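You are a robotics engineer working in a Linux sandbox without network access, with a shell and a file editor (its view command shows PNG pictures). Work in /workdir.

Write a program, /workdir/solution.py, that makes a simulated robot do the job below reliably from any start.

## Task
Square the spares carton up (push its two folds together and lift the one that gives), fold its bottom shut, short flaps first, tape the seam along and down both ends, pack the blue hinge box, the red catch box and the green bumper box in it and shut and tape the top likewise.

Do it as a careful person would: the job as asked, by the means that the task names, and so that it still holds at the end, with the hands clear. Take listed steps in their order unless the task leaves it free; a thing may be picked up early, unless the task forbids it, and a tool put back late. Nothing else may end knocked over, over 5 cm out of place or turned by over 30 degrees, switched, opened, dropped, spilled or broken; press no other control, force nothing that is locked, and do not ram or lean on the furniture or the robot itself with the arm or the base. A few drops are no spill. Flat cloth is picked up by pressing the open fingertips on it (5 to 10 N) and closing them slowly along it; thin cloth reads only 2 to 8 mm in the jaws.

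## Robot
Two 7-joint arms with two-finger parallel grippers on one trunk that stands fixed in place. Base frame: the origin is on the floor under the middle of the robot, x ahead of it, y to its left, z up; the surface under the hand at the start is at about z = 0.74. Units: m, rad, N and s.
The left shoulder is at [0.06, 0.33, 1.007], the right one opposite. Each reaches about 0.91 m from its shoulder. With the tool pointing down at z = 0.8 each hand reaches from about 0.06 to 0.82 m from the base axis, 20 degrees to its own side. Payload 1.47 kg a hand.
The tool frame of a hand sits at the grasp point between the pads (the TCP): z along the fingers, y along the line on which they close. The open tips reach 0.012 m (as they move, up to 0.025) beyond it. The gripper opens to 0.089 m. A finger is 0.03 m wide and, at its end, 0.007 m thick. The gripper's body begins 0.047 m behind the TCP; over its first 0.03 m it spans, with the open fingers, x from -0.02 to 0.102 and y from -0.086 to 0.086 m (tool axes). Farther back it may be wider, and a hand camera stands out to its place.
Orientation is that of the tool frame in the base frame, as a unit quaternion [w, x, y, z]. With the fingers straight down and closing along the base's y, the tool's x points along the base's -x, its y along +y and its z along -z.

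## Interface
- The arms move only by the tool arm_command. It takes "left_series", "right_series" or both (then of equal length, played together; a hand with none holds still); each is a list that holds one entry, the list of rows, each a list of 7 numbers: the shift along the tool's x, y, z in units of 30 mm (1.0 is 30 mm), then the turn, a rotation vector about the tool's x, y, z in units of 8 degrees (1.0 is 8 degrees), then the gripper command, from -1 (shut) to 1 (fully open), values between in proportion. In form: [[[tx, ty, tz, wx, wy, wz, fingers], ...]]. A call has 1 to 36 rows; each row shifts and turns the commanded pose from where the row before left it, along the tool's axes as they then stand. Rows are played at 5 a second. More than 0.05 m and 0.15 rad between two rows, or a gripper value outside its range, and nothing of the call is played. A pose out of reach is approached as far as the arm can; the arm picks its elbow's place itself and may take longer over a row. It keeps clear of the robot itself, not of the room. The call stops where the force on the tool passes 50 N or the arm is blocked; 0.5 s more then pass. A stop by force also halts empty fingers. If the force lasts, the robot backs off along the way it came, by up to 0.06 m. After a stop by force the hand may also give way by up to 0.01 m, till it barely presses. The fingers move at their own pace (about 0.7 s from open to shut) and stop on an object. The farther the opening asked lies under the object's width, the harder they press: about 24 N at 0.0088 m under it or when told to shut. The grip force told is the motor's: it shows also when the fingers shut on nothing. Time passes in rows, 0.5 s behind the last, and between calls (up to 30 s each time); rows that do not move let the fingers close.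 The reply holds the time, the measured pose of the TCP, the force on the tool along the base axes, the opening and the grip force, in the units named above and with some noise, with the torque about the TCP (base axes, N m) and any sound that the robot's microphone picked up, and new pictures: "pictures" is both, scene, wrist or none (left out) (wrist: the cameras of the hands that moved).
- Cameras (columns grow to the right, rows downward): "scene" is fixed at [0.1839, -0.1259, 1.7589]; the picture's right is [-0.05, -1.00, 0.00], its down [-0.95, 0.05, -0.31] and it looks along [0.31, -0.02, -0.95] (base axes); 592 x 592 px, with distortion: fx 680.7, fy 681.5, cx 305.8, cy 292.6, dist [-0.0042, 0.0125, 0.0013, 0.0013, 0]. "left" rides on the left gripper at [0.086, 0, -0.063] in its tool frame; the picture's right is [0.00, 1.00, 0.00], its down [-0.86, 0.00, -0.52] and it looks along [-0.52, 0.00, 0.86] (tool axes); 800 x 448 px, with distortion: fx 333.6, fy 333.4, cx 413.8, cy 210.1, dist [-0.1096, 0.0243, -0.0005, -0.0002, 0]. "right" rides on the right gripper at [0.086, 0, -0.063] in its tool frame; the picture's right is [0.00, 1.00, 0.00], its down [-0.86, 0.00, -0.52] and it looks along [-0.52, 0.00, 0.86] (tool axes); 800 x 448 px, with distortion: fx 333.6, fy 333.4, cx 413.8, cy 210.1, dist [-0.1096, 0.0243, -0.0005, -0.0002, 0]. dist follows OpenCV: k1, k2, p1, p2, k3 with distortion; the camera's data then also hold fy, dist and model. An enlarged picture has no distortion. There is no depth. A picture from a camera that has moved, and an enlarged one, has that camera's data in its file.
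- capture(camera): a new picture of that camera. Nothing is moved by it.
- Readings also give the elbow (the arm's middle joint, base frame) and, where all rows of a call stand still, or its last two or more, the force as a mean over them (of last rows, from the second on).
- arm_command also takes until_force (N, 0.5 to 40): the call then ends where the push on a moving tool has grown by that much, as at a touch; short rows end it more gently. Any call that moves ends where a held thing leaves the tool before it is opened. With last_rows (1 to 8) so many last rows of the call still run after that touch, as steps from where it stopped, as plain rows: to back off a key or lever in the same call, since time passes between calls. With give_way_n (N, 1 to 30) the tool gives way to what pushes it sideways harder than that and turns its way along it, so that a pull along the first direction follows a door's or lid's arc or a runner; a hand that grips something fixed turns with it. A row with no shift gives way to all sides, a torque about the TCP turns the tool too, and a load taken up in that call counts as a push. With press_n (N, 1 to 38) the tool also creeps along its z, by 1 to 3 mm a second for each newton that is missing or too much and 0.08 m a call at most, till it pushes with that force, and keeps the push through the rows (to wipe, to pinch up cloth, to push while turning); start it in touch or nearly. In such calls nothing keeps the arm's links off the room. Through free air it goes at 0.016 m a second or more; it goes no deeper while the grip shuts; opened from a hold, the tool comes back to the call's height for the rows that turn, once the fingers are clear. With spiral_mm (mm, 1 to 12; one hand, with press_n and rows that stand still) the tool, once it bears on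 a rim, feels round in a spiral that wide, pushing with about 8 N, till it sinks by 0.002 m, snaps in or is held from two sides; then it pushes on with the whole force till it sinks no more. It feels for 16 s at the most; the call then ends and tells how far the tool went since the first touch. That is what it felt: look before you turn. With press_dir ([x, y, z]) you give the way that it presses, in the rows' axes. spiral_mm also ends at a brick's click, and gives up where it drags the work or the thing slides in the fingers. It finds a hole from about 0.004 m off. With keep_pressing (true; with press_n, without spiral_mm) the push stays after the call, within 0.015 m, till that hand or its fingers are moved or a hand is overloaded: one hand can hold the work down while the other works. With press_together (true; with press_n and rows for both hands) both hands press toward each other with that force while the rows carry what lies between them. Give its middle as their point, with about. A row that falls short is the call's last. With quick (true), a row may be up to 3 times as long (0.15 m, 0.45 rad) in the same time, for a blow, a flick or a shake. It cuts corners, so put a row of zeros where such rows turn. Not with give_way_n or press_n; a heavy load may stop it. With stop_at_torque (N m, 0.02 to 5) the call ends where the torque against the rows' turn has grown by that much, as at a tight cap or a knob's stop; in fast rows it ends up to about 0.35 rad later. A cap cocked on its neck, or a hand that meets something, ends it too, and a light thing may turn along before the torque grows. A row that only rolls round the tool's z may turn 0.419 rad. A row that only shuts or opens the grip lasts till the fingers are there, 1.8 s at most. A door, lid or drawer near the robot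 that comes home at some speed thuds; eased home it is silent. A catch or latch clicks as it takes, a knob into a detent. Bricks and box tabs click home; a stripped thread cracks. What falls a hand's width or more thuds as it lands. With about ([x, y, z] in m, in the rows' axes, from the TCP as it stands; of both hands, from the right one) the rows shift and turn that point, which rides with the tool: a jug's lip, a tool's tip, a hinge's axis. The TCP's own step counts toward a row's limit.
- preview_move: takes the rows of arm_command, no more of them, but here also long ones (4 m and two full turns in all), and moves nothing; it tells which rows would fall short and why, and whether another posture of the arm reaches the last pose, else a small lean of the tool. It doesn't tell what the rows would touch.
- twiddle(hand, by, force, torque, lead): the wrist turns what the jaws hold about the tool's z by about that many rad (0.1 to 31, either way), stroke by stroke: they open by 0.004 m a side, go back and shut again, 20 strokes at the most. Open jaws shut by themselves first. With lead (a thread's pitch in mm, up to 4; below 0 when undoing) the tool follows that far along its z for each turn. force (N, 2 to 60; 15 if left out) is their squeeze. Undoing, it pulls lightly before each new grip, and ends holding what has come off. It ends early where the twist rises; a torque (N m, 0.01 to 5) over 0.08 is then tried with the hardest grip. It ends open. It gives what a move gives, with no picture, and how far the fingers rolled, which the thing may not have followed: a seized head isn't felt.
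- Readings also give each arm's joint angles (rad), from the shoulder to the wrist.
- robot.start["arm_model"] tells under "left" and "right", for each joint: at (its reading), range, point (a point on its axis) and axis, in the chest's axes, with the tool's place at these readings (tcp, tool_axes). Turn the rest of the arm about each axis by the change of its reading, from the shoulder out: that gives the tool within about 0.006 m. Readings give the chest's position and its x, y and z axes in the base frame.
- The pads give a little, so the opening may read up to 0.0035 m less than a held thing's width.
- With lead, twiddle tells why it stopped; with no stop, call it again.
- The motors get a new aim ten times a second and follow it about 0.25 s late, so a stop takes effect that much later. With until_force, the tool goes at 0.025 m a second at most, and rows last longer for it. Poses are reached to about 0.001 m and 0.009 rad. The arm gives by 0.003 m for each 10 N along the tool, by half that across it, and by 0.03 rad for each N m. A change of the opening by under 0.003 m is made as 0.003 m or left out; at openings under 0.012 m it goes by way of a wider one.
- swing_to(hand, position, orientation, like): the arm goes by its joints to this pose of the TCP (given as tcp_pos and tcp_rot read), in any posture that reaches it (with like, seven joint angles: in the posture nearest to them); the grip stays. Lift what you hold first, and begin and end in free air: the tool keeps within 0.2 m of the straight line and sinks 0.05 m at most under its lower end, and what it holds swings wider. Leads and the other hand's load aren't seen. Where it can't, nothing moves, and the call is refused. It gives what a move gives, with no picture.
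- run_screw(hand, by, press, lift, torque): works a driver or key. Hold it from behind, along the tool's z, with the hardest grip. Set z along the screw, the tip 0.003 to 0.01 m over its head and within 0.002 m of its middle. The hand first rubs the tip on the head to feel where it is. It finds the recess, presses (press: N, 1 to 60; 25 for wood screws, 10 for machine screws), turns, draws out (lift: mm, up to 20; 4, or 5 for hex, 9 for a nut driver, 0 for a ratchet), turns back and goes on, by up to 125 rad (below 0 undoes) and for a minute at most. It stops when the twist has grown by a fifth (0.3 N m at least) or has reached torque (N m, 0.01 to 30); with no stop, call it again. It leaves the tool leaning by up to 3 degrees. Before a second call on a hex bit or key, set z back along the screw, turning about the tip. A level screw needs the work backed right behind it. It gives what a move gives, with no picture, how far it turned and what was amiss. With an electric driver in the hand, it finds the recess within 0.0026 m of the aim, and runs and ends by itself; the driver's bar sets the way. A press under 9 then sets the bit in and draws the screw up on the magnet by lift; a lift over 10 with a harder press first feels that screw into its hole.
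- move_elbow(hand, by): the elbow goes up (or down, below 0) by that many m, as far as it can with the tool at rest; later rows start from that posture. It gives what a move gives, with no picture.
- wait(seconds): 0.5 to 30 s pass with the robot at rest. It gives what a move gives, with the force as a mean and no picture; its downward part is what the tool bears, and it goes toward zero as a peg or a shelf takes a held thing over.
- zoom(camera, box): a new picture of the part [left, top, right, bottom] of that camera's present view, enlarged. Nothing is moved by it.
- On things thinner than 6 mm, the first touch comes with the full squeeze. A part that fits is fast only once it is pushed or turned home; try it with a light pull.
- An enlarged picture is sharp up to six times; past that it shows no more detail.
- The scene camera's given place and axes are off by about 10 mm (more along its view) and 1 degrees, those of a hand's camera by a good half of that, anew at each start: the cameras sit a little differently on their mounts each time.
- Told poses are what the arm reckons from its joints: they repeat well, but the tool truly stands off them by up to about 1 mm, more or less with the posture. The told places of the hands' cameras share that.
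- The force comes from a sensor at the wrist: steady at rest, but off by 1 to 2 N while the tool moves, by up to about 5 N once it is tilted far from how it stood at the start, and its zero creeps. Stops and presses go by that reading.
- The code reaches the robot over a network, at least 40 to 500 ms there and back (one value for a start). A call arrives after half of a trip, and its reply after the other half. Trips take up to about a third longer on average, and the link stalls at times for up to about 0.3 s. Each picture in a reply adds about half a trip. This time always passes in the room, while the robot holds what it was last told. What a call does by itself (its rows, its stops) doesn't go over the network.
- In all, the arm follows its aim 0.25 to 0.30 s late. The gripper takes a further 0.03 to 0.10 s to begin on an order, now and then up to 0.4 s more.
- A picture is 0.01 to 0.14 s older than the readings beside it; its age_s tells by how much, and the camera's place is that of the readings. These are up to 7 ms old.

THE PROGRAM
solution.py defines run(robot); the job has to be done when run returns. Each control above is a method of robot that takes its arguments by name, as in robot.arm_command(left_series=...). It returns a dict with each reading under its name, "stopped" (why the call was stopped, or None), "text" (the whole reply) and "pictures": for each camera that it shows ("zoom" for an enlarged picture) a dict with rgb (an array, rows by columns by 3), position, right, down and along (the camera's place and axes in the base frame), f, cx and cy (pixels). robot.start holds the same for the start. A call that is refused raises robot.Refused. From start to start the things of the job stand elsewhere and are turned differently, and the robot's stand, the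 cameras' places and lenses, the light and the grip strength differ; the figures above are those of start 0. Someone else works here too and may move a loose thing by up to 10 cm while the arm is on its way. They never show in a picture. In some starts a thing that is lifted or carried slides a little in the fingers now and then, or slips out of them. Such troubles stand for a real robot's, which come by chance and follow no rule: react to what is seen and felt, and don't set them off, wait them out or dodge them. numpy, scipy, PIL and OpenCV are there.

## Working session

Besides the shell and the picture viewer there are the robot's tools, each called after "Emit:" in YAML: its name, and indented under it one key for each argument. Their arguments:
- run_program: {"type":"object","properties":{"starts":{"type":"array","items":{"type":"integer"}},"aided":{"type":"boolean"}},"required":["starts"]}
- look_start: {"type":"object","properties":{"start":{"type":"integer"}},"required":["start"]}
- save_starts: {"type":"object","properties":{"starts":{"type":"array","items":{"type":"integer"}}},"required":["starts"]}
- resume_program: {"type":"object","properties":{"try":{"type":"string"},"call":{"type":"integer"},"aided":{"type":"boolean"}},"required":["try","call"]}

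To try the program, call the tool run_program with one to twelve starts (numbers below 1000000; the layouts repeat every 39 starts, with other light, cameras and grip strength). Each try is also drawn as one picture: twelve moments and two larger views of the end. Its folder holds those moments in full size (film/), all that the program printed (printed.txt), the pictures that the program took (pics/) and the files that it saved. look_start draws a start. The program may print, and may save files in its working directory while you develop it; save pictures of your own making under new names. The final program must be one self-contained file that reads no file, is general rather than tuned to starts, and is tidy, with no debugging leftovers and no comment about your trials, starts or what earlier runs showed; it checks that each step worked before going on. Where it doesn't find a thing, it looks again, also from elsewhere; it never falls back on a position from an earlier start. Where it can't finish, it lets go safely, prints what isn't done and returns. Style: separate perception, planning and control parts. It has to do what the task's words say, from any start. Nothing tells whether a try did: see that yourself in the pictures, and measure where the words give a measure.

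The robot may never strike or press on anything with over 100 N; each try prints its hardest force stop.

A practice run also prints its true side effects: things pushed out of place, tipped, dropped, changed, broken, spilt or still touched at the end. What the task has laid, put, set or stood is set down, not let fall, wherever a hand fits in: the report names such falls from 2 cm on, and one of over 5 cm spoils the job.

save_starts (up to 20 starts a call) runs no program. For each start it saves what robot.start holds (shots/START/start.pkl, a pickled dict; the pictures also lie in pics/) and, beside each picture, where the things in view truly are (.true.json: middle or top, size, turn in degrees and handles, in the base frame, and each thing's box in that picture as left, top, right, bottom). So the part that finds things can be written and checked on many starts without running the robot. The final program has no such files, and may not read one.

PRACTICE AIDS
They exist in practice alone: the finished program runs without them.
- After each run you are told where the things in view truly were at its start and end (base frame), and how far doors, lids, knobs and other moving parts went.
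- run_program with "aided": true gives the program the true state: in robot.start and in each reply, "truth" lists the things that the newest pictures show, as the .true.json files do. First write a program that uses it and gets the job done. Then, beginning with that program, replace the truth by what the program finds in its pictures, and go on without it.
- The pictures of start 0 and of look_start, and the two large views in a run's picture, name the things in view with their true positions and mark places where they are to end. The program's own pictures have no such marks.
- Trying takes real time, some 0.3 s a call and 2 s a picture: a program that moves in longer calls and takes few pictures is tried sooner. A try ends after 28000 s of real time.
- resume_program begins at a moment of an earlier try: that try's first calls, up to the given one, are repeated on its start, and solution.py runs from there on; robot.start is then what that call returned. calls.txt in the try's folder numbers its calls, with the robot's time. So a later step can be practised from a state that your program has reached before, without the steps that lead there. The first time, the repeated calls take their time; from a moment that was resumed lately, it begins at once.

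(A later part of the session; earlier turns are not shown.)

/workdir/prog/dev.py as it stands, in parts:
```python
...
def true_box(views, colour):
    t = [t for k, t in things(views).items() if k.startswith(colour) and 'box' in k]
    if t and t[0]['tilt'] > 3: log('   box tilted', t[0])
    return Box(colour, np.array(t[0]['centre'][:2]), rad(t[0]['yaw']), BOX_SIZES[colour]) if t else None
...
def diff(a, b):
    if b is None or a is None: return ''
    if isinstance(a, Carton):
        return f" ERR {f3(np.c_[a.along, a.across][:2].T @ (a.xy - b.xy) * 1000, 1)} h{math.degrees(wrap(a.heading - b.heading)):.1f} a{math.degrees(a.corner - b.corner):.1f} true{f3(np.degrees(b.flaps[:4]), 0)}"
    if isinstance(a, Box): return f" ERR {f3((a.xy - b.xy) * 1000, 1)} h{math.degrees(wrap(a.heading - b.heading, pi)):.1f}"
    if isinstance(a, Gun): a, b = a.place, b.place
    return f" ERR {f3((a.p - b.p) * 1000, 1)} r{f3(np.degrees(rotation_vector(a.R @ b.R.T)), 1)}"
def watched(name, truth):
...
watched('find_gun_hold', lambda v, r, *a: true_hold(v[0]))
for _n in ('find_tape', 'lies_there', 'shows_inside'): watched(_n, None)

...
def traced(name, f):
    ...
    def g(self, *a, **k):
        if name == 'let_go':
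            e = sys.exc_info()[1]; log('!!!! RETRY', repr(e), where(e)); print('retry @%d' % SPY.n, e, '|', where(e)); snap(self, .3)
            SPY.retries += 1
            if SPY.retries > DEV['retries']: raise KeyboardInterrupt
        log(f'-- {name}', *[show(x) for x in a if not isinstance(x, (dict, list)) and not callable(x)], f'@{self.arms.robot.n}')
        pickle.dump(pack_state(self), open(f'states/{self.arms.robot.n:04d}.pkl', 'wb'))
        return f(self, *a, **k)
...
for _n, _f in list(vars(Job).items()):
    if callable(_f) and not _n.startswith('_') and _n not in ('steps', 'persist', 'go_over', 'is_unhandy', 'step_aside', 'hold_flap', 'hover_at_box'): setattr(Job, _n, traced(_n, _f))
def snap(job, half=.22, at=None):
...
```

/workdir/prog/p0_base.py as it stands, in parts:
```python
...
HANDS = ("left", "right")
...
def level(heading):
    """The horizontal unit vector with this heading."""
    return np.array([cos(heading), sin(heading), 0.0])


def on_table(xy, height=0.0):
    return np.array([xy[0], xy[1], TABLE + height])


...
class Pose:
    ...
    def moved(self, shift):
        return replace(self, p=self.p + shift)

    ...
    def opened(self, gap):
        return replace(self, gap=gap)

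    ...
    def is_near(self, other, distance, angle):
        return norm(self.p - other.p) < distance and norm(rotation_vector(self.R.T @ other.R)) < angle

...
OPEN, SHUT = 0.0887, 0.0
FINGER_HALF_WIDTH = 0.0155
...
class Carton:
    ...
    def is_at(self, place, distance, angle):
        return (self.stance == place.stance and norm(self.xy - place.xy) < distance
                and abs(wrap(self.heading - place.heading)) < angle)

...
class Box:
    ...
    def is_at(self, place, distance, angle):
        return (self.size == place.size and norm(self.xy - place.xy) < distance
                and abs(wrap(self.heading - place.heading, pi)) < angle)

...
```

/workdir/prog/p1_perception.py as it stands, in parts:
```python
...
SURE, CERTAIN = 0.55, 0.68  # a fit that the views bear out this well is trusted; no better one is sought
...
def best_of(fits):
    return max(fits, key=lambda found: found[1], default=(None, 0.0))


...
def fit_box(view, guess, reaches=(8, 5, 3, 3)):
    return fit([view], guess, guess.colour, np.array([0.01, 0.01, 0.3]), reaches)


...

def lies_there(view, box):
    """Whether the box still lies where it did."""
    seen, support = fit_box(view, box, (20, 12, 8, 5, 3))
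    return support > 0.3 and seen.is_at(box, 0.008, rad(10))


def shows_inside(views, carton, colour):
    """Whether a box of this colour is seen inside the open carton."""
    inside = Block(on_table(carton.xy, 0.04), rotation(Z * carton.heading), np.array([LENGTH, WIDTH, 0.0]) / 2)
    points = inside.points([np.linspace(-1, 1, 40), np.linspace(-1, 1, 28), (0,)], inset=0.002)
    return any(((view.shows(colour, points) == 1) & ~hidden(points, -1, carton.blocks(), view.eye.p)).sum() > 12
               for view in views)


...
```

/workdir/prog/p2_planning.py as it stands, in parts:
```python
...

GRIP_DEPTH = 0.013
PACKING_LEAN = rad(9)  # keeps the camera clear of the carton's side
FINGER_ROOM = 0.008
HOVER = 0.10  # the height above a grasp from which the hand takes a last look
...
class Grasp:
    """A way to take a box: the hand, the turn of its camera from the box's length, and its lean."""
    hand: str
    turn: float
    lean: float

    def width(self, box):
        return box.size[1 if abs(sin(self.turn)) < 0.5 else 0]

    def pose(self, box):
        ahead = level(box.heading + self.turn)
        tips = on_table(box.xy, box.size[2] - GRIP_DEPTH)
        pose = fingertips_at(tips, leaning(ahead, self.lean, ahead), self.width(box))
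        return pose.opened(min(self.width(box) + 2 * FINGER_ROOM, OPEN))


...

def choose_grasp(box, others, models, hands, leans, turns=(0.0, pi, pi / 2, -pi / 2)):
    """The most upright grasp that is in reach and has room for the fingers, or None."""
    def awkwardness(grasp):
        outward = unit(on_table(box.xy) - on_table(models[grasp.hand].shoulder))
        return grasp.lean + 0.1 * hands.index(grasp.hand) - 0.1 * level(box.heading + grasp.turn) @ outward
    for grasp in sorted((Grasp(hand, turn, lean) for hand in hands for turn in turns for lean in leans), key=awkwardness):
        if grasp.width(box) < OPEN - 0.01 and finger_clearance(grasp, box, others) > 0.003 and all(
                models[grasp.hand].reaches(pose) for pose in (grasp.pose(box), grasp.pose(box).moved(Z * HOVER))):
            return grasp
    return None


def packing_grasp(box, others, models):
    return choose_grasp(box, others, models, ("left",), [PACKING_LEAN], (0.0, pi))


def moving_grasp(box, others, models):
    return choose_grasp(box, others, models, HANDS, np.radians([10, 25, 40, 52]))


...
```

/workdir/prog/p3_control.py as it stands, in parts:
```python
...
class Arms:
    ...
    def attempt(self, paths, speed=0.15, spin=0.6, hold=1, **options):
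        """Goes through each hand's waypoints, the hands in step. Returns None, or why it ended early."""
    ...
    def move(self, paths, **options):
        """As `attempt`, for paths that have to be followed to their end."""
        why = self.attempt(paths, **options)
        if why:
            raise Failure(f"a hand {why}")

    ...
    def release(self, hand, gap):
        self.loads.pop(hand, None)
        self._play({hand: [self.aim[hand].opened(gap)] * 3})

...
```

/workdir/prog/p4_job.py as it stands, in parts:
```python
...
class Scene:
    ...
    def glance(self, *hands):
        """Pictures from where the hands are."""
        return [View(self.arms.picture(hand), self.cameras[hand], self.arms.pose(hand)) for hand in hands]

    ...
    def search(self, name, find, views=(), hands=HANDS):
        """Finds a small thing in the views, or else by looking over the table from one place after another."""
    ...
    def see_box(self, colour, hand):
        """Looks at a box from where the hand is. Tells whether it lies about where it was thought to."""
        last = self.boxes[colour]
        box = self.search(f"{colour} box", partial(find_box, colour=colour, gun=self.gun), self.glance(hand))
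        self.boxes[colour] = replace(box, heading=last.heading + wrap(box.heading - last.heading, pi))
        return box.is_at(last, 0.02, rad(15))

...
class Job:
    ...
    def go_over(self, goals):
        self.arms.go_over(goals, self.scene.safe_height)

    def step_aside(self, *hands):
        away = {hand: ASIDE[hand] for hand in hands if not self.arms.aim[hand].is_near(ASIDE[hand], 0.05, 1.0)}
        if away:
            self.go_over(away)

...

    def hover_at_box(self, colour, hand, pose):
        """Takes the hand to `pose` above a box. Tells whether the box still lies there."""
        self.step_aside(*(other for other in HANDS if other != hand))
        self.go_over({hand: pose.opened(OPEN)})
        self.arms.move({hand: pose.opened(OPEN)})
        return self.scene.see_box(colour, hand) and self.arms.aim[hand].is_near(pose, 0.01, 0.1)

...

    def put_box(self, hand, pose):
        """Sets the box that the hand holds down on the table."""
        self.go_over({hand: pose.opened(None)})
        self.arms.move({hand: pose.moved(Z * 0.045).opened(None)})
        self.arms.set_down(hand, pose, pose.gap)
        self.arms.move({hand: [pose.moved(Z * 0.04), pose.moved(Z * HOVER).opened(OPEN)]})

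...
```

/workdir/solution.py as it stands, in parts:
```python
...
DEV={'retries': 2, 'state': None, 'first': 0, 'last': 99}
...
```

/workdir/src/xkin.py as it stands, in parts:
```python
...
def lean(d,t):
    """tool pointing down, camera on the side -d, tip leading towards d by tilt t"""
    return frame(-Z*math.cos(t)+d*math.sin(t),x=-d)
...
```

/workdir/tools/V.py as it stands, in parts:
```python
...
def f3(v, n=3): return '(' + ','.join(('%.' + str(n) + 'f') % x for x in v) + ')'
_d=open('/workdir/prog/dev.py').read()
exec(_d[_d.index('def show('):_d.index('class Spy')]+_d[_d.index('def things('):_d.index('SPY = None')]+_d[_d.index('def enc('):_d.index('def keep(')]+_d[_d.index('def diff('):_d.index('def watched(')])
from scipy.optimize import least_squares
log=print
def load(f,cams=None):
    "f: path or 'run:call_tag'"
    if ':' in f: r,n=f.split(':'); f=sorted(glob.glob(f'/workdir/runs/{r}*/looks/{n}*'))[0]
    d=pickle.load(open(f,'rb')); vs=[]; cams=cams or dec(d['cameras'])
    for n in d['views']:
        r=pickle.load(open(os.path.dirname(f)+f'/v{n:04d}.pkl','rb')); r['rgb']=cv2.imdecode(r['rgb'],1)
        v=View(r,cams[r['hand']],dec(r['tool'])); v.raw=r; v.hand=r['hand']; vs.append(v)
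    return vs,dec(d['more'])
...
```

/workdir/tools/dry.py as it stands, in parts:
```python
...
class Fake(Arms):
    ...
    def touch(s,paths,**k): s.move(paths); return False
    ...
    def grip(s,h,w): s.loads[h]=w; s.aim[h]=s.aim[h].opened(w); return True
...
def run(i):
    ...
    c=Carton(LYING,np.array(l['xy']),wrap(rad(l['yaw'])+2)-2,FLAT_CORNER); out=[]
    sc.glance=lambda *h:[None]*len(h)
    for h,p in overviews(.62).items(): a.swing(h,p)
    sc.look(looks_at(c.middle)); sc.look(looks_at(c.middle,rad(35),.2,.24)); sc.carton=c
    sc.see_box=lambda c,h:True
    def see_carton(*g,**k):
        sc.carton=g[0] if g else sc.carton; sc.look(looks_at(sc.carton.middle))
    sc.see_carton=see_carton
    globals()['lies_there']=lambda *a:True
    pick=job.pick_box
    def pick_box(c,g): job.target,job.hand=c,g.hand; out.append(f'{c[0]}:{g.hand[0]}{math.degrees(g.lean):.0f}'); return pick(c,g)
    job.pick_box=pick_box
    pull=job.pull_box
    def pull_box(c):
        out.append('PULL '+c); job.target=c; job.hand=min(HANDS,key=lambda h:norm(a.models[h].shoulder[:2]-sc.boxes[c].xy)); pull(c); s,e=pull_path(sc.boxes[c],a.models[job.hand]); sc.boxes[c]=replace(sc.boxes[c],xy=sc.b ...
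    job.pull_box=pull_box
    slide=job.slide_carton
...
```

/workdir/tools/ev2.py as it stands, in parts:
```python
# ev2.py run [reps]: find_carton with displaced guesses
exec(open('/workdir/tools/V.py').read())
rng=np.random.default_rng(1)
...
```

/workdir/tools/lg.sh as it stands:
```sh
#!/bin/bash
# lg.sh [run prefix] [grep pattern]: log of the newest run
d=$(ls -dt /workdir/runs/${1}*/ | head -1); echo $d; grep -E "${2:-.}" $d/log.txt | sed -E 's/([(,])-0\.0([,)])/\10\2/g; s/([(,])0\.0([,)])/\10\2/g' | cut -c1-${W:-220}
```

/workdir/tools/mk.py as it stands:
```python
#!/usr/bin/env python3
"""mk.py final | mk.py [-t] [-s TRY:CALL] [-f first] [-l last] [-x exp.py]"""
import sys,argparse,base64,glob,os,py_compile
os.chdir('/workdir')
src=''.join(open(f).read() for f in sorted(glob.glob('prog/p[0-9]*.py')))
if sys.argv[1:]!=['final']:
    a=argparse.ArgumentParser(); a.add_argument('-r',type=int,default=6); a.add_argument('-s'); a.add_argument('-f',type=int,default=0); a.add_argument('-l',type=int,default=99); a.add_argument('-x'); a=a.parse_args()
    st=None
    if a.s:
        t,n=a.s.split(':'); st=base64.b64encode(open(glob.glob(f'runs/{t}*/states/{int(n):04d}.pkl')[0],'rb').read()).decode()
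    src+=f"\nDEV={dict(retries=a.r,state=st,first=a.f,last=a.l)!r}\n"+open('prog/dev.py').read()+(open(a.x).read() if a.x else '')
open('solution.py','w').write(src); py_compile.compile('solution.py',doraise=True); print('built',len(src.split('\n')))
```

View /workdir/out/m.png

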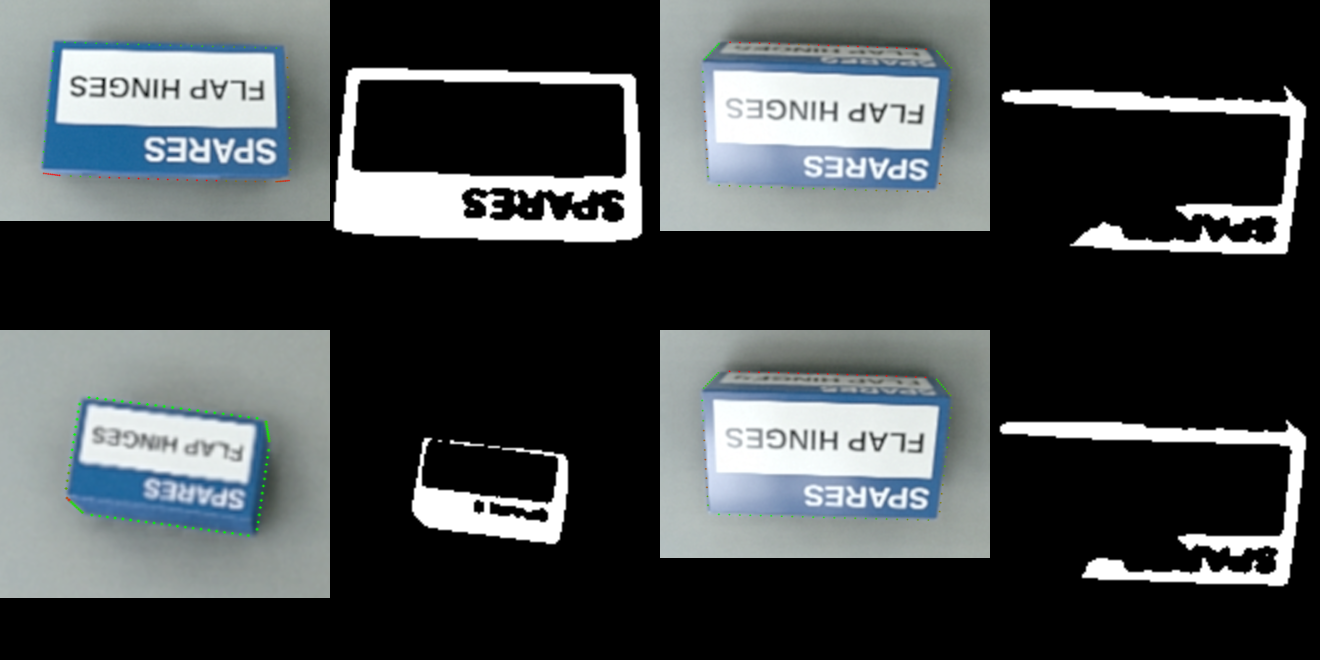

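```bash
cd /workdir; python3 - <<'EOF'
s=open('prog/p1_perception.py').read()
a=s.index('def lies_there('); b=s.index('def shows_inside')
s=s[:a]+'''def find_box_again(view, box):
    """The box as it lies now, if that is about where it did; glare may wash out a part of its colour."""
    seen, support = fit_box(view, box, (20, 12, 8, 5, 3, 3))
    return seen, support if seen.is_at(box, 0.008, rad(10)) else 0.0


'''+s[b:]
open('prog/p1_perception.py','w').write(s)
s=open('prog/p4_job.py').read()
s=s.replace('''        last = self.boxes[colour]
        box = self.search(f"{colour} box", partial(find_box, colour=colour, gun=self.gun), self.glance(hand))
''','''        last, views = self.boxes[colour], self.glance(hand)
        box, support = find_box_again(views[0], last)
        if support < SURE:
            box = self.search(f"{colour} box", partial(find_box, colour=colour, gun=self.gun), views)
''')
a=s.index('    def hover_at_box('); b=s.index('    def put_box')
s=s[:a]+'''    def hover(self, hand, pose):
        if not self.arms.aim[hand].is_near(pose, 0.02, 0.2):
            self.step_aside(*(other for other in HANDS if other != hand))
            self.go_over({hand: pose.opened(OPEN)})
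            self.arms.move({hand: pose.opened(OPEN)})

    def hover_at_box(self, colour, hand, pose):
        """Takes the hand to `pose` above a box. Tells whether the box still lies there."""
        self.hover(hand, pose)
        if not self.scene.see_box(colour, hand):
            return False
        self.hover(hand, pose)  # it may have had to look from elsewhere
        return True

    def pick_box(self, colour, grasp):
        """Takes the box and lifts it. Tells whether that worked."""
        arms, scene, hand = self.arms, self.scene, grasp.hand
        for least_support in (0.3, 0.0):  # if it lay right after all, the last look was dazzled
            if not self.hover_at_box(colour, hand, grasp.pose(scene.boxes[colour]).moved(Z * HOVER)):
                break
            box = scene.boxes[colour]
            pose = grasp.pose(box)
            arms.move({hand: pose.moved(Z * 0.035)})
            if (not arms.touch({hand: [pose, pose]}, force=5.0)
                    and find_box_again(scene.glance(hand)[0], box)[1] >= least_support
                    and arms.grip(hand, grasp.width(box))):
                self.taken_from[hand] = pose
                arms.move({hand: arms.aim[hand].moved(Z * 0.05)}, speed=0.1)
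                return True
            arms.release(hand, pose.gap)
            arms.move({hand: [pose.moved(Z * 0.04), pose.moved(Z * HOVER).opened(OPEN)]})
        return False

'''+s[b:]
open('prog/p4_job.py','w').write(s)
s=open('prog/dev.py').read()
s=s.replace("for _n in ('find_tape', 'lies_there', 'shows_inside')","watched('find_box_again', lambda v, r, box: true_box(v, box.colour))\nfor _n in ('find_tape', 'shows_inside')")
s=s.replace("'hover_at_box')","'hover_at_box', 'hover')")
s=s.replace("""        log(f'-- {name}'""","""        COUNT[name, str(a[:1])[:14]] = COUNT.get((name, str(a[:1])[:14]), 0) + 1
        if COUNT[name, str(a[:1])[:14]] > 5 + DEV['retries'] and name not in ('park_boxes', 'bring_carton', 'put_box'): print('loop in', name); raise KeyboardInterrupt
        log(f'-- {name}'""").replace("SPY = None\n","SPY = None\nCOUNT = {}\n")
open('prog/dev.py','w').write(s)
s=open('tools/dry.py').read()
s=s.replace("globals()['lies_there']=lambda *a:True","globals()['find_box_again']=lambda *a:(None,1)")
open('tools/dry.py','w').write(s)
EOF
cat > /tmp/a.py <<'EOF'
exec(open('/workdir/tools/V.py').read())
for f in sorted(glob.glob('/workdir/runs/054*/looks/*find_box*'))[3:9]+sorted(glob.glob('/workdir/runs/053*/looks/*find_box*'))[3:]+sorted(glob.glob('/workdir/runs/053*/looks/*lies*')):
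    vs,m=load(f); c=m['kw'].get('colour') or m['args'][0].colour; t=true_box(vs,c)
    if len(vs)==1:
        g=replace(t,xy=t.xy+[.003,-.002],heading=t.heading+.05); r=find_box_again(vs[0],g); print(f[-22:],c,'%.2f'%r[1],diff(r[0],t),'shifted:',[round(find_box_again(vs[0],replace(t,xy=t.xy+level(t.heading+a)[:2]*d))[1],2) for d in (.015,.03,.06) for a in (0,1.57)])
EOF
python3 /tmp/a.py; ls runs/054*/states | head -8
```

```text
s/0044_find_box_18.pkl blue 0.71  ERR (2.4,0.1) h-0.9 shifted: [np.float64(0.42), np.float64(0.42), np.float64(0.36), np.float64(0.4), np.float64(0.19), 0.0]
s/0052_find_box_20.pkl blue 0.63  ERR (0.9,1.0) h-0.1 shifted: [np.float64(0.32), 0.0, np.float64(0.27), np.float64(0.32), np.float64(0.23), np.float64(0.18)]
s/0059_find_box_25.pkl blue 0.64  ERR (0.6,0.8) h0.2 shifted: [np.float64(0.33), 0.0, np.float64(0.26), np.float64(0.31), np.float64(0.22), 0.0]
s/0066_find_box_30.pkl blue 0.63  ERR (0.9,1.0) h0.2 shifted: [np.float64(0.33), 0.0, np.float64(0.26), np.float64(0.31), np.float64(0.23), np.float64(0.18)]
s/0016_find_box_12.pkl blue 0.83  ERR (-1.7,0.3) h-0.5 shifted: [0.0, np.float64(0.33), np.float64(0.46), np.float64(0.37), np.float64(0.24), 0.0]
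s/0028_find_box_16.pkl blue 0.86  ERR (-1.5,0.1) h0.3 shifted: [0.0, np.float64(0.37), np.float64(0.47), np.float64(0.39), np.float64(0.28), 0.0]
s/0031_find_box_18.pkl green 0.87  ERR (-1.5,0.2) h-0.3 shifted: [np.float64(0.44), np.float64(0.4), np.float64(0.28), np.float64(0.33), np.float64(0.17), np.float64(0.0)]
s/0043_find_box_22.pkl green 0.90  ERR (-1.5,-0.6) h-0.3 shifted: [np.float64(0.43), np.float64(0.38), np.float64(0.24), np.float64(0.33), np.float64(0.15), np.float64(0.07)]
0019_lies_there_14.pkl blue 0.69  ERR (-1.1,0.1) h-0.6 shifted: [np.float64(0.5), np.float64(0.46), np.float64(0.34), np.float64(0.41), np.float64(0.28), np.float64(0.23)]
0034_lies_there_20.pkl green 0.62  ERR (-1.5,1.0) h-0.2 shifted: [np.float64(0.34), np.float64(0.24), np.float64(0.28), np.float64(0.17), 0.0, np.float64(0.0)]
0012.pkl
0023.pkl
0040.pkl
0055.pkl
0062.pkl
0069.pkl
0076.pkl
0083.pkl
```

```bash
cd /workdir; sed -i 's/for least_support in (0.3, 0.0):/for least_support in (SURE, 0.0):/; s/        if support < SURE:\n            box = self.search/XX/' prog/p4_job.py; python3 - <<'EOF'
s=open('/workdir/prog/p4_job.py').read()
s=s.replace('''        if support < SURE:
            box = self.search(''','''        if support < CERTAIN:
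            box = self.search(''').replace('''            box = self.search(f"{colour} box", partial(find_box, colour=colour, gun=self.gun), views)
        self.boxes[colour] = replace''','''            find = partial(find_box, colour=colour, gun=self.gun)
            box = self.search(f"{colour} box", lambda views: best_of([(box, support), find(views)]), views)
        self.boxes[colour] = replace''')
open('/workdir/prog/p4_job.py','w').write(s)
EOF
python3 tools/mk.py -r 0 -s 054:55 -f 1
```

```text
built 2052
```

Emit:
resume_program:
  try: "054_start29"
  call: 55
  aided: true

```text
start 29: the program ran to its end; ended at 222 s after 39 calls; force stops 0; side effects: none; picture: runs/055_start29/film.png
truly, at the start (base frame, m): blue hinge box middle [0.907, 0.241, 0.758], turned 82.0 degrees; spares carton inside top [0.631, 0.2, 0.813], turned -175.0 degrees; red catch box middle [0.841, 0.023, 0.759], turned -176.0 degrees; green bumper box middle [0.864, -0.097, 0.754], turned -96.0 degrees; spares carton back top flap middle [0.502, 0.058, 0.751], turned to 0.0 degrees (shut 90.0, open 0.0); spares carton right top flap middle [0.472, 0.059, 0.744], turned to -0.0 degrees (shut 90.0, open 0.0); spares carton back bottom flap middle [0.488, 0.23, 0.751], turned to 0.0 degrees (shut 90.0, open 0.0); spares carton right bottom flap middle [0.458, 0.223, 0.744], turned to -0.0 degrees (shut 90.0, open 0.0); spares carton back wall middle [0.495, 0.144, 0.751], turned to 178.0 degrees (shut 90.0, open 0.0); spares carton right wall middle [0.465, 0.141, 0.744], turned to 2.0 degrees (shut 90.0, open 0.0); spares carton front top flap middle [0.642, 0.07, 0.742], turned to 0.0 degrees (shut 90.0, open 0.0); spares carton left top flap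 middle [0.671, 0.076, 0.748], turned to 0.0 degrees (shut 90.0, open 0.0); spares carton front bottom flap middle [0.627, 0.242, 0.742], turned to 0.0 degrees (shut 90.0, open 0.0); spares carton left bottom flap middle [0.657, 0.24, 0.748], turned to 0.0 degrees (shut 90.0, open 0.0); spares carton left wall middle [0.664, 0.158, 0.748], turned to 2.0 degrees (shut 90.0, open 0.0)
truly, at the end (base frame, m): blue hinge box middle [0.615, 0.31, 0.758], turned 10.0 degrees; spares carton inside top [0.481, -0.008, 0.814], turned -109.0 degrees; red catch box middle [0.832, 0.023, 0.759], turned -180.0 degrees; green bumper box middle [0.864, -0.097, 0.754], turned -96.0 degrees; spares carton left top flap middle [0.611, -0.02, 0.748], turned to 0.0 degrees (shut 90.0, open 0.0); spares carton front top flap middle [0.605, -0.05, 0.742], turned to 0.1 degrees (shut 90.0, open 0.0); spares carton left wall middle [0.533, 0.006, 0.748], turned to 2.0 degrees (shut 90.0, open 0.0); leaflet middle [1.04, -0.23, 0.873], turned -94.0 degrees; spares carton back top flap middle [0.56, -0.183, 0.75], turned to 0.5 degrees (shut 90.0, open 0.0); spares carton right top flap middle [0.546, -0.21, 0.744], turned to -0.1 degrees (shut 90.0, open 0.0); spares carton left bottom flap middle [0.455, 0.033, 0.748], turned to 0.5 degrees (shut 90.0, open 0.0); spares carton front bottom flap middle [0.441, 0.006, 0.742], turned to -0.1 degrees (shut 90.0, open 0.0); spares carton back wall middle [0.478, -0.155, 0.751], turned to 178.0 degrees (shut 90.0, open 0.0); spares carton right wall middle [0.468, -0.183, 0.744], turned to 2.0 degrees (shut 90.0, open 0.0); red tape gun middle [0.649, -0.4, 0.769], turned -3.0 degrees; spares carton right bottom flap middle [0.39, -0.157,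 0.744], turned to -0.0 degrees (shut 90.0, open 0.0)
truly, parts that move: spares carton back top flap turns from 90 (shut) to 0 (open) degrees: 0 at the start, 0 to 0.7 on the way, 0.5 at the end; spares carton right top flap turns from 90 (shut) to 0 (open) degrees: -0 at the start, -0.2 to -0 on the way, -0.1 at the end; spares carton back bottom flap turns from 90 (shut) to 0 (open) degrees: 0 at the start, 0 to 0.6 on the way, 0.4 at the end; spares carton right bottom flap turns from 90 (shut) to 0 (open) degrees: -0 at the start, -0.1 to -0 on the way, -0 at the end; spares carton back wall turns from 90 (shut) to 0 (open) degrees: 178 at the start, 178 to 178 on the way, 178 at the end; spares carton right wall turns from 90 (shut) to 0 (open) degrees: 2 at the start, 2 to 2 on the way, 2 at the end; spares carton front top flap turns from 90 (shut) to 0 (open) degrees: 0 at the start, 0 to 0.1 on the way, 0.1 at the end; spares carton left top flap turns from 90 (shut) to 0 (open) degrees: 0 at the start, 0 to 0 on the way, 0 at the end
retry @93 a hand lost what it held | square_carton>park_boxes><genexpr>>park_box>pick_box>move
```

```bash
cd /workdir; tools/lg.sh 055 | cut -c1-200 | tail -42; ls runs/055*/pics | tail -5
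```

```text
[61] 146s x2 |l F(-0.3,-0.4,0.4)
[62] 147s x2 |l F(0.4,-1.4,3.6) e(1,1,3)
[63] 148s x2 |l F(0.4,-3.0,5.1) e(0,1,4)
[64] 151s x14 |l F(-0.2,1.8,4.9) e(-1,2,4)
[65] 153s x6 |l F(0.2,-0.3,-0.1)
  >> find_box_again[1] blue (0.7596,0.2582) h82.1 s=0.00 ERR (150.6,-14.8) h0.1 0.0s
  >> find_box[1] blue (0.6101,0.2737) h82.2 s=0.54 ERR (1.1,0.7) h0.2 0.3s
[67] 156s x8 |l F(-0.1,0.1,0.3) |r F(0.1,-0.1,0.2)
  >> find_box[2] blue (0.6094,0.2734) h81.4 s=0.90 ERR (0.4,0.4) h-0.6 0.3s
-- park_box blue @69
-- pick_box blue Grasp(hand='left', turn=0.0, lean=np.float64(0.17453292519943295)) @69
[70] 171s x7 |r F(0,0.1,0.2)
[71] 174s x14 |l F(0,-0.4,0)
[72] 175s x2 |l F(-0.2,-0.1,0.1)
  >> find_box_again[1] blue (0.6083,0.2735) h82.7 s=0.80 ERR (-0.7,0.5) h0.7 0.0s
[74] 177s x4 |l F(0.2,0.1,0)
[75] 179s x9 |l F(0.1,-0.1,0.2) e(2,1,1)
  >> find_box_again[1] blue (0.6074,0.2738) h82.0 s=0.66 ERR (-1.6,0.8) h-0.0 0.0s
[77] 181s x3 |l F(-0.2,-0.3,2.4) e(1,1,1) g51.9
[78] 183s x4 |l F(-0.1,-0.1,-1.6) g51.9
-- put_box left pose (0.6112,0.3093,0.7847) z(0.171,0.030,-0.985) @78
[79] 184s x2 |l F(-0.1,-0.3,-1.9) g51.9
[80] 187s x12 |l F(0.3,-0.4,-1.8) g51.9
[81] 188s x3 |l F(0.1,-0.2,-1.4) g51.9
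[82] 192s x20 |l F(0.2,-0.3,-1.3) e(-0,-1,13) g51.9 !! stopped in row 17 (left hand): touch
[83] 193s x3 |l F(-0.1,-0.1,-0.1)
[84] 195s x5 |l F(0,-0.4,-0.2)
  >> find_box_again[1] blue (0.6149,0.3115) h9.5 s=0.77 ERR (-0.1,1.5) h-0.5 0.0s
-- park_box red @85
-- pick_box red Grasp(hand='left', turn=0.0, lean=np.float64(0.9075712110370514)) @85
[86] 214s x10 |l F(0,0.2,0.5) e(2,-1,0)
[87] 215s x2 |l F(0.4,-0.1,0.1)
  >> find_box_again[1] red (0.8421,0.0234) h4.0 s=0.92 ERR (1.1,0.4) h0.0 0.0s
[89] 217s x4 |l F(0,-0.3,0.1)
[90] 219s x9 |l F(0,-0.3,0.1)
  >> find_box_again[1] red (0.8419,0.0240) h4.4 s=0.74 ERR (0.9,1.0) h0.4 0.0s
[92] 221s x3 |l F(0.1,-0.2,0.2) g48.0
[93] 222s x4 |l F(0,-0.1,-0.1) !! stopped in row 4 (left hand): the held thing left the tool
!!!! RETRY Failure('a hand lost what it held') square_carton>park_boxes><genexpr>>park_box>pick_box>move
   snap letf=0 frtf=0 lew=2 batf=0 lebf=0 frbf=-0 baw=178 babf=0
FAILED too many retries
end @94 cpu 45
111_left.png
114_left.json
114_left.png
117_zoom.json
117_zoom.png
```

```bash
cd /workdir; python3 - <<'EOF'
s=open('prog/p2_planning.py').read()
s=s.replace('''GRIP_DEPTH = 0.013
''','''PACKING_DEPTH, MOVING_DEPTH = 0.013, 0.024  # how far below a box's top the fingertips go
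''')
s=s.replace('''    """A way to take a box: the hand, the turn of its camera from the box's length, and its lean."""
    hand: str
    turn: float
    lean: float
''','''    """A way to take a box: the hand, the turn of its camera from the box's length, its lean and its depth."""
    hand: str
    turn: float
    lean: float
    depth: float
''')
s=s.replace('''        tips = on_table(box.xy, box.size[2] - GRIP_DEPTH)
''','''        height = max(box.size[2] - self.depth, 0.006 + FINGER_HALF_WIDTH * sin(self.lean))
        tips = on_table(box.xy, height) + ahead * 0.012 * sin(self.lean)
''')
s=s.replace("def choose_grasp(box, others, models, hands, leans, turns=(0.0, pi, pi / 2, -pi / 2)):","def choose_grasp(box, others, models, hands, turns, leans, depth):")
s=s.replace('''    for grasp in sorted((Grasp(hand, turn, lean) for hand in hands for turn in turns for lean in leans), key=awkwardness):
''','''    for grasp in sorted((Grasp(*way, depth) for way in itertools.product(hands, turns, leans)), key=awkwardness):
''')
s=s.replace('''("left",), [PACKING_LEAN], (0.0, pi))''','''("left",), (0.0, pi), [PACKING_LEAN], PACKING_DEPTH)''')
s=s.replace('''HANDS, np.radians([10, 25, 40, 52]))''','''HANDS, np.radians([0, 180, 90, -90]), np.radians([10, 25, 40, 52]), MOVING_DEPTH)''')
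open('prog/p2_planning.py','w').write(s)
s=open('prog/p4_job.py').read()
s=s.replace('''                arms.move({hand: arms.aim[hand].moved(Z * 0.05)}, speed=0.1)
                return True
''','''                arms.attempt({hand: arms.aim[hand].moved(Z * 0.05)}, speed=0.1)
                return hand in arms.loads
''')
s=s.replace("            arms.move({hand: pose.moved(Z * 0.035)})\n","            arms.move({hand: pose.moved(Z * (grasp.depth + 0.02))})\n")
s=s.replace("[pose.moved(Z * 0.04), pose.moved(Z * HOVER).opened(OPEN)]","[pose.moved(Z * 0.045), pose.moved(Z * HOVER).opened(OPEN)]")
open('prog/p4_job.py','w').write(s)
EOF
python3 tools/mk.py -r 0 -s 055:85 -f 1; (python3 tools/dry.py 27 29 20 31 23 4 19 7 9 17 > out/dry1.txt 2>&1 &)
```

```text
built 2054
```

Emit:
resume_program:
  try: "055_start29"
  call: 85
  aided: true

```text
start 29: the program ran to its end; ended at 582 s after 172 calls; force stops 0; side effects: spares carton front bottom is still touched; spares tape gun is still touched; picture: runs/056_start29/film.png
truly, at the start (base frame, m): blue hinge box middle [0.907, 0.241, 0.758], turned 82.0 degrees; spares carton inside top [0.631, 0.2, 0.813], turned -175.0 degrees; red catch box middle [0.841, 0.023, 0.759], turned -176.0 degrees; green bumper box middle [0.864, -0.097, 0.754], turned -96.0 degrees; spares carton back top flap middle [0.502, 0.058, 0.751], turned to 0.0 degrees (shut 90.0, open 0.0); spares carton right top flap middle [0.472, 0.059, 0.744], turned to -0.0 degrees (shut 90.0, open 0.0); spares carton back bottom flap middle [0.488, 0.23, 0.751], turned to 0.0 degrees (shut 90.0, open 0.0); spares carton right bottom flap middle [0.458, 0.223, 0.744], turned to -0.0 degrees (shut 90.0, open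 0.0); spares carton back wall middle [0.495, 0.144, 0.751], turned to 178.0 degrees (shut 90.0, open 0.0); spares carton right wall middle [0.465, 0.141, 0.744], turned to 2.0 degrees (shut 90.0, open 0.0); spares carton front top flap middle [0.642, 0.07, 0.742], turned to 0.0 degrees (shut 90.0, open 0.0); spares carton left top flap middle [0.671, 0.076, 0.748], turned to 0.0 degrees (shut 90.0, open 0.0); spares carton front bottom flap middle [0.627, 0.242, 0.742], turned to 0.0 degrees (shut 90.0, open 0.0); spares carton left bottom flap middle [0.657, 0.24, 0.748], turned to 0.0 degrees (shut 90.0, open 0.0); spares carton left wall middle [0.664, 0.158, 0.748], turned to 2.0 degrees (shut 90.0, open 0.0)
truly, at the end (base frame, m): spares carton middle [0.385, -0.133, 0.861], turned -127.0 degrees; blue hinge box middle [0.615, 0.31, 0.758], turned 10.0 degrees; spares carton inside top [0.442, -0.176, 0.906], turned -127.0 degrees; red catch box middle [0.497, 0.31, 0.759], turned -170.0 degrees; green bumper box middle [0.69, 0.211, 0.754], turned -80.0 degrees; spares carton front bottom flap middle [0.413, -0.154, 0.912], turned to 90.3 degrees (shut 90.0, open 0.0); red tape gun middle [0.39, -0.391, 1.133], turned 63.0 degrees; spares carton left bottom flap middle [0.479, -0.124, 0.908], turned to 90.0 degrees (shut 90.0, open 0.0); spares carton right bottom flap middle [0.402, -0.232, 0.908], turned to 90.5 degrees (shut 90.0, open 0.0); spares carton back bottom flap middle [0.467, -0.203, 0.912], turned to 90.0 degrees (shut 90.0, open 0.0); spares carton left wall middle [0.501, -0.097, 0.861], turned to 87.2 degrees (shut 90.0, open 0.0); spares carton right wall middle [0.379, -0.26, 0.861], turned to 87.2 degrees (shut 90.0, open 0.0); spares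 carton back wall middle [0.496, -0.224, 0.861], turned to 92.8 degrees (shut 90.0, open 0.0); spares carton front top flap middle [0.385, -0.133, 0.775], turned to 0.2 degrees (shut 90.0, open 0.0); spares carton left top flap middle [0.501, -0.097, 0.779], turned to 0.0 degrees (shut 90.0, open 0.0); spares carton right top flap middle [0.379, -0.26, 0.779], turned to -0.1 degrees (shut 90.0, open 0.0)
truly, parts that move: spares carton back top flap turns from 90 (shut) to 0 (open) degrees: 0 at the start, 0 to 3.2 on the way, 2.4 at the end; spares carton right top flap turns from 90 (shut) to 0 (open) degrees: -0 at the start, -0.1 to -0 on the way, -0.1 at the end; spares carton back bottom flap turns from 90 (shut) to 0 (open) degrees: 0 at the start, 0 to 90.4 on the way, 90 at the end; spares carton right bottom flap turns from 90 (shut) to 0 (open) degrees: -0 at the start, -0 to 149.5 on the way, 90.5 at the end; spares carton back wall turns from 90 (shut) to 0 (open) degrees: 178 at the start, 45 to 178 on the way, 92.8 at the end; spares carton right wall turns from 90 (shut) to 0 (open) degrees: 2 at the start, 2 to 135 on the way, 87.2 at the end; spares carton front top flap turns from 90 (shut) to 0 (open) degrees: 0 at the start, -1.2 to 1 on the way, 0.2 at the end; spares carton left top flap turns from 90 (shut) to 0 (open) degrees: 0 at the start, 0 to 0 on the way, 0 at the end
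retry @256 the right arm found no way (it found no way there; nothing moved) | seal>tape>travel>swing
```

```bash
cd /workdir; cat out/dry1.txt; tools/lg.sh 056 '>>|^--|!!|====|snap' | cut -c1-190; tools/lg.sh 056 | tail -42 | cut -c1-260; tail -8 runs/056*/joints.txt
```

```text
27 570 b:l10 g:l10 slide r:l52 | [REACH left park_box>put_box -50] [swing left park_box>put_box -1000]
29 756 slide slide PULL blue PULL blue b:l10 r:l52 g:r52 |
20 533 r:l10 slide g:l52 |
31 616 r:l10 slide g:l40 b:l52 | [swing left park_box>put_box -1000] [REACH left park_box>put_box -33]
23 580 b:l10 g:l10 slide r:l40 |
4 613 b:l10 r:l10 slide g:r40 |
19 568 b:l10 r:l40 slide slide |
7 563 b:l10 r:r40 slide |
9 585 r:l10 b:l10 g:r10 slide |
17 672 b:l10 slide slide r:l25 g:r25 |
/workdir/runs/056_start29/
==== step 1 squaring the carton @85
-- square_carton @85
-- park_boxes @85
-- park_box red @85
-- pick_box red Grasp(hand='left', turn=np.float64(0), lean=np.float64(0.9075712110370514), depth=0.024) @85
  >> find_box_again[1] red (0.8416,0.0236) h4.0 s=0.92 ERR (0.6,0.6) h0.0 0.0s
  >> find_box_again[1] red (0.8417,0.0230) h4.3 s=0.60 ERR (0.7,0) h0.3 0.1s
-- put_box left pose (0.4867,0.3085,0.7722) z(0.776,0.137,-0.616) @93
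[97] 236s x20 |l F(0.1,-0.3,0.1) e(-1,2,12) g48.0 !! stopped in row 18 (left hand): touch
  >> find_box_again[1] red (0.4978,0.3106) h9.4 s=0.96 ERR (0.8,0.6) h-0.6 0.0s
-- park_box green @100
-- pick_box green Grasp(hand='right', turn=np.float64(-1.5707963267948966), lean=np.float64(0.9075712110370514), depth=0.024) @100
  >> find_box_again[1] green (0.8639,-0.0990) h83.8 s=0.89 ERR (-0.1,-2.0) h-0.2 0.0s
  >> find_box_again[1] green (0.8637,-0.0982) h84.2 s=0.73 ERR (-0.3,-1.2) h0.2 0.0s
-- put_box right pose (0.6834,0.2088,0.7708) z(0.776,0.137,-0.616) @110
[114] 281s x20 |r F(-0.1,-0.3,0.7) e(-0,1,13) g59.2 !! stopped in row 17 (right hand): touch
  >> find_box_again[1] green (0.6907,0.2093) h99.3 s=0.93 ERR (0.7,-1.7) h-0.7 0.0s
-- lift_fold @119
[138] 325s x9 |l F(-0.2,-0.1,0.2) |r F(0.3,0.3,-0.1) !! stopped in row 9 (right hand): the held thing left the tool
  >> find_carton[2] lying (0.5216,-0.0232) h-109.1 a24.8 (-1,0,-0,-1,-1,-0,1,0) s=0.85 ERR (-0.3,-0.7) h-0.1 a-0.4 true(0,-0,0,0) 0.3s
-- bend_past_square @144
[166] 367s x9 |r F(0.6,0.4,1.0) e(2,0,9) !! stopped in row 7 (right hand): the held thing left the tool
  >> find_carton[2] lying (0.5239,-0.0203) h-109.3 a87.0 (-1,-2,0,-1,-1,0,1,0) s=0.92 ERR (0.1,-1.1) h-0.2 a0.0 true(0,-0,0,0) 0.3s
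==== step 2 shutting and taping the bottom @173
-- seal bottom up @173
-- bring_carton bottom up @173
-- carry bottom up (0.4400,-0.1800) h-127.0 a90.0 (-1,0,1,0,-1,-2,0,-1) [-1.18682389  0.38397244] @173
[181] 406s x6 |l F(-2.3,0.3,-0.9) e(-12,4,10) r(0.2,0.6,0.7) |r F(2.7,-0.4,0.6) e(5,-2,11) !! stopped in row 4 (right hand): touch
  >> find_carton[2] bottom up (0.4401,-0.1778) h-126.7 a90.0 (-2,-0,1,-0,0,-1,1,-1) s=0.83 ERR (1.1,-1.0) h-0.1 a-0.1 true(0,-0,0,0) 2.4s
-- fold_short_flaps @187
  >> find_carton[2] bottom up (0.4403,-0.1765) h-127.0 a89.1 (-1,90,1,88,1,-0,2,-0) s=0.87 ERR (0.7,-1.0) h0.1 a0.3 true(0,91,0,88) 2.6s
-- fold_long_flaps @198
  >> find_carton[1] bottom up (0.4402,-0.1782) h-126.8 a88.9 (84,87,54,84,1,1,3,0) s=0.74 ERR (1.5,-0.9) h-0.0 a0.5 true(90,90,53,90) 1.5s
-- pick_gun @217
  >> find_gun[1] gun (0.6476,-0.4029,0.7690) h-1.3 s=0.72 ERR (-1.4,-2.9,0) r(0,0,1.7) 0.3s
  >> find_gun_hold[1] pose (-0.0579,-0.0170,0.0048) z(0.739,0.000,-0.674) s=0.89 ERR (0.3,0.9,1.4) r(0,-0.6,0) 0.1s
-- tape @225
  >> find_gun_hold[1] pose (-0.0593,-0.0170,0.0039) z(0.776,-0.000,-0.631) s=0.89 ERR (0,-0.2,0.9) r(0,-0.9,0) 0.1s
-- lay_tape pose (-0.0593,-0.0170,0.0039) z(0.776,-0.000,-0.631) @228
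[236] 543s x9 |l F(-0.1,-1.1,20.0) |r F(-4.5,0.9,-4.4) e(-1,-2,0) r(0.5,1.0,0.4) g22.0 !! heard: rip, rip
[239] 549s x3 |l F(-0.6,-0.4,19.4) |r F(0.8,0.7,5.5) e(1,-1,3) g22.0 !! heard: rip
[240] 557s x36 |l F(-0.5,-1.2,20.0) |r F(-0.2,0.1,1.6) r(0.3,0.9,0.3) g22.0 !! heard: rip, rip, rip, rip, rip
[241] 560s x11 |l F(0.1,-0.2,19.3) |r F(-0.5,0.5,-0.3) g22.0 !! heard: rip
[246] 566s x2 |l F(-0.5,-0.6,19.6) |r F(5.2,0.2,-3.3) e(3,1,0) r(0.2,-1.3,0.1) g22.0 !! heard: rip
[247] 568s x7 |l F(-0.4,-0.7,19.5) |r F(5.0,0,-3.3) e(2,1,0) r(0.3,-1.4,0) g22.4 !! heard: rip
[252] 576s x2 |l F(-0.1,-1.0,19.7) |r F(1.1,0.9,-3.7) g22.0 !! heard: snap
!!!! RETRY Failure('the right arm found no way (it found no way there; nothing moved)') seal>tape>travel>swing
   snap frbf=90 lebf=90 ribf=90 babf=90 lew=87 riw=87 baw=93 frtf=0 letf=0 ritf=-0
[221] 517s x5 |l F(-0.6,-1.2,20.0) |r F(-0.1,0.4,0)
[222] 520s x12 |l F(-0.3,-0.9,19.7) |r F(0,0.2,0.3)
[223] 521s x3 |l F(-0.4,-0.8,19.8) |r F(0.4,-0.9,0.3) e(-0,1,0) g22.0
  >> find_gun_hold[1] pose (-0.0579,-0.0170,0.0048) z(0.739,0.000,-0.674) s=0.89 ERR (0.3,0.9,1.4) r(0,-0.6,0) 0.1s
[225] 524s x8 |l F(-0.2,-0.9,20.1) |r F(-0.6,0.3,-3.9) e(0,1,-1) g22.0
-- tape @225
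[226] 529s x20 |l F(-0.5,-1.7,20.4) |r F(-0.2,0.2,-4.4) g22.0
  >> find_gun_hold[1] pose (-0.0593,-0.0170,0.0039) z(0.776,-0.000,-0.631) s=0.89 ERR (0,-0.2,0.9) r(0,-0.9,0) 0.1s
[228] 530s x2 |l F(-0.3,0,19.3) e(0,4,16) r(1.4,-0.2,0.1)
-- lay_tape pose (-0.0593,-0.0170,0.0039) z(0.776,-0.000,-0.631) @228
[229] 533s x13 |l F(-0.5,-1.0,19.8) |r F(-0.1,0.5,-3.9) e(0,-2,-1) g22.0
[230] 536s x10 |l F(-0.6,-0.1,19.3) |r F(0.2,0.2,-4.2) e(1,-1,-0) g22.0
[231] 537s x2 |l F(-0.4,-1.2,20.2) |r F(-1.7,0.4,-3.9) e(-1,-2,-1) g22.0
[232] 538s x2 |l F(-0.3,-0.7,19.7) |r F(-2.7,1.0,-4.3) g22.0
[233] 539s x2 |l F(-0.3,-0.8,19.6) |r F(-3.1,0.7,-4.2) e(-1,-1,-0) r(0.3,1.0,0.1) g22.0
[234] 540s x2 |l F(-0.3,-0.8,19.8) |r F(-3.4,1.0,-4.0) e(-1,-1,0) r(0.3,1.0,0.2) g22.0
[235] 541s x2 |l F(-0.1,-1.0,19.7) |r F(-3.9,0.7,-4.3) e(-1,-2,-0) r(0.3,1.1,0.2) g22.0
[236] 543s x9 |l F(-0.1,-1.1,20.0) |r F(-4.5,0.9,-4.4) e(-1,-2,0) r(0.5,1.0,0.4) g22.0 !! heard: rip, rip
[237] 546s x10 |l F(-0.2,-0.3,19.7) |r F(-0.3,0.7,-4.1) e(1,-2,-0) g22.0
[238] 548s x8 |l F(-0.6,-0.4,19.4) |r F(-0.6,0.9,-1.6) e(1,-1,0) g22.0
[239] 549s x3 |l F(-0.6,-0.4,19.4) |r F(0.8,0.7,5.5) e(1,-1,3) g22.0 !! heard: rip
[240] 557s x36 |l F(-0.5,-1.2,20.0) |r F(-0.2,0.1,1.6) r(0.3,0.9,0.3) g22.0 !! heard: rip, rip, rip, rip, rip
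[241] 560s x11 |l F(0.1,-0.2,19.3) |r F(-0.5,0.5,-0.3) g22.0 !! heard: rip
[242] 562s x9 |l F(-1.0,-1.9,20.2) |r F(-0.7,0.4,-4.1) e(1,2,0) g22.0
[243] 563s x2 |l F(-0.3,-1.0,19.9) |r F(0.4,0.6,-3.9) g22.0
[244] 564s x2 |l F(-0.4,-0.8,19.7) |r F(0,0.4,-3.8) e(1,1,-1) g22.0
[245] 565s x2 |l F(-0.4,-0.9,19.8) |r F(2.2,0.6,-3.8) e(2,1,-0) g22.0
[246] 566s x2 |l F(-0.5,-0.6,19.6) |r F(5.2,0.2,-3.3) e(3,1,0) r(0.2,-1.3,0.1) g22.0 !! heard: rip
[247] 568s x7 |l F(-0.4,-0.7,19.5) |r F(5.0,0,-3.3) e(2,1,0) r(0.3,-1.4,0) g22.4 !! heard: rip
[248] 572s x13 |l F(-0.1,-0.7,19.2) |r F(0,0.5,-4.1) g22.0
[249] 573s x2 |l F(-0.3,-0.8,19.7) |r F(-0.5,0.3,-3.8) g22.0
[250] 574s x2 |l F(-0.1,-0.8,19.8) |r F(-0.4,0.5,-3.9) g22.0
[251] 575s x2 |l F(-0.3,-0.8,19.8) |r F(-0.3,0.5,-4.0) g22.0
[252] 576s x2 |l F(-0.1,-1.0,19.7) |r F(1.1,0.9,-3.7) g22.0 !! heard: snap
[253] 577s x2 |l F(-0.4,-1.0,19.7) |r F(3.4,0.2,-2.7) e(2,1,-0) g22.0
[254] 579s x11 |l F(-0.1,-0.8,19.5) |r F(-0.2,0.4,-4.6) g22.0
[255] 581s x5 |l F(-0.2,-1.2,19.9) |r F(0.1,0.7,-3.9) g22.0
[256] swing_to REFUSED it found no way there; nothing moved
!!!! RETRY Failure('the right arm found no way (it found no way there; nothing moved)') seal>tape>travel>swing
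   snap frbf=90 lebf=90 ribf=90 babf=90 lew=87 riw=87 baw=93 frtf=0 letf=0 ritf=-0
FAILED too many retries
end @257 cpu 53
248 (0.74,0.12,0.17,2.23,-1.15,0.21,2.91)(0.12,0.27,1.29) (0.78,-0.75,-1.02,2.21,0.15,1.72,0.47)(-0.03,-0.49,1.24)
249 (0.74,0.12,0.17,2.23,-1.15,0.21,2.91)(0.12,0.27,1.29) (0.79,-0.74,-1.02,2.21,0.15,1.72,0.47)(-0.03,-0.49,1.24)
250 (0.74,0.12,0.17,2.23,-1.15,0.21,2.91)(0.12,0.27,1.29) (0.80,-0.73,-1.02,2.21,0.16,1.71,0.47)(-0.03,-0.49,1.24)
251 (0.74,0.12,0.17,2.23,-1.15,0.21,2.91)(0.12,0.27,1.29) (0.80,-0.73,-1.02,2.21,0.17,1.70,0.47)(-0.03,-0.49,1.24)
252 (0.74,0.12,0.17,2.23,-1.15,0.21,2.91)(0.12,0.27,1.29) (0.81,-0.72,-1.01,2.21,0.17,1.70,0.48)(-0.03,-0.48,1.24)
253 (0.74,0.12,0.17,2.23,-1.15,0.21,2.91)(0.12,0.27,1.29) (0.81,-0.71,-1.02,2.20,0.17,1.70,0.48)(-0.02,-0.48,1.25)
254 (0.74,0.12,0.17,2.23,-1.15,0.21,2.91)(0.12,0.27,1.29) (0.89,-0.57,-0.95,1.79,0.25,2.04,0.70)(0.01,-0.46,1.27)
255 (0.74,0.12,0.17,2.23,-1.15,0.21,2.91)(0.12,0.27,1.29) (1.41,-0.50,-1.56,1.41,0.18,2.23,0.56)(0.09,-0.48,1.26)
```

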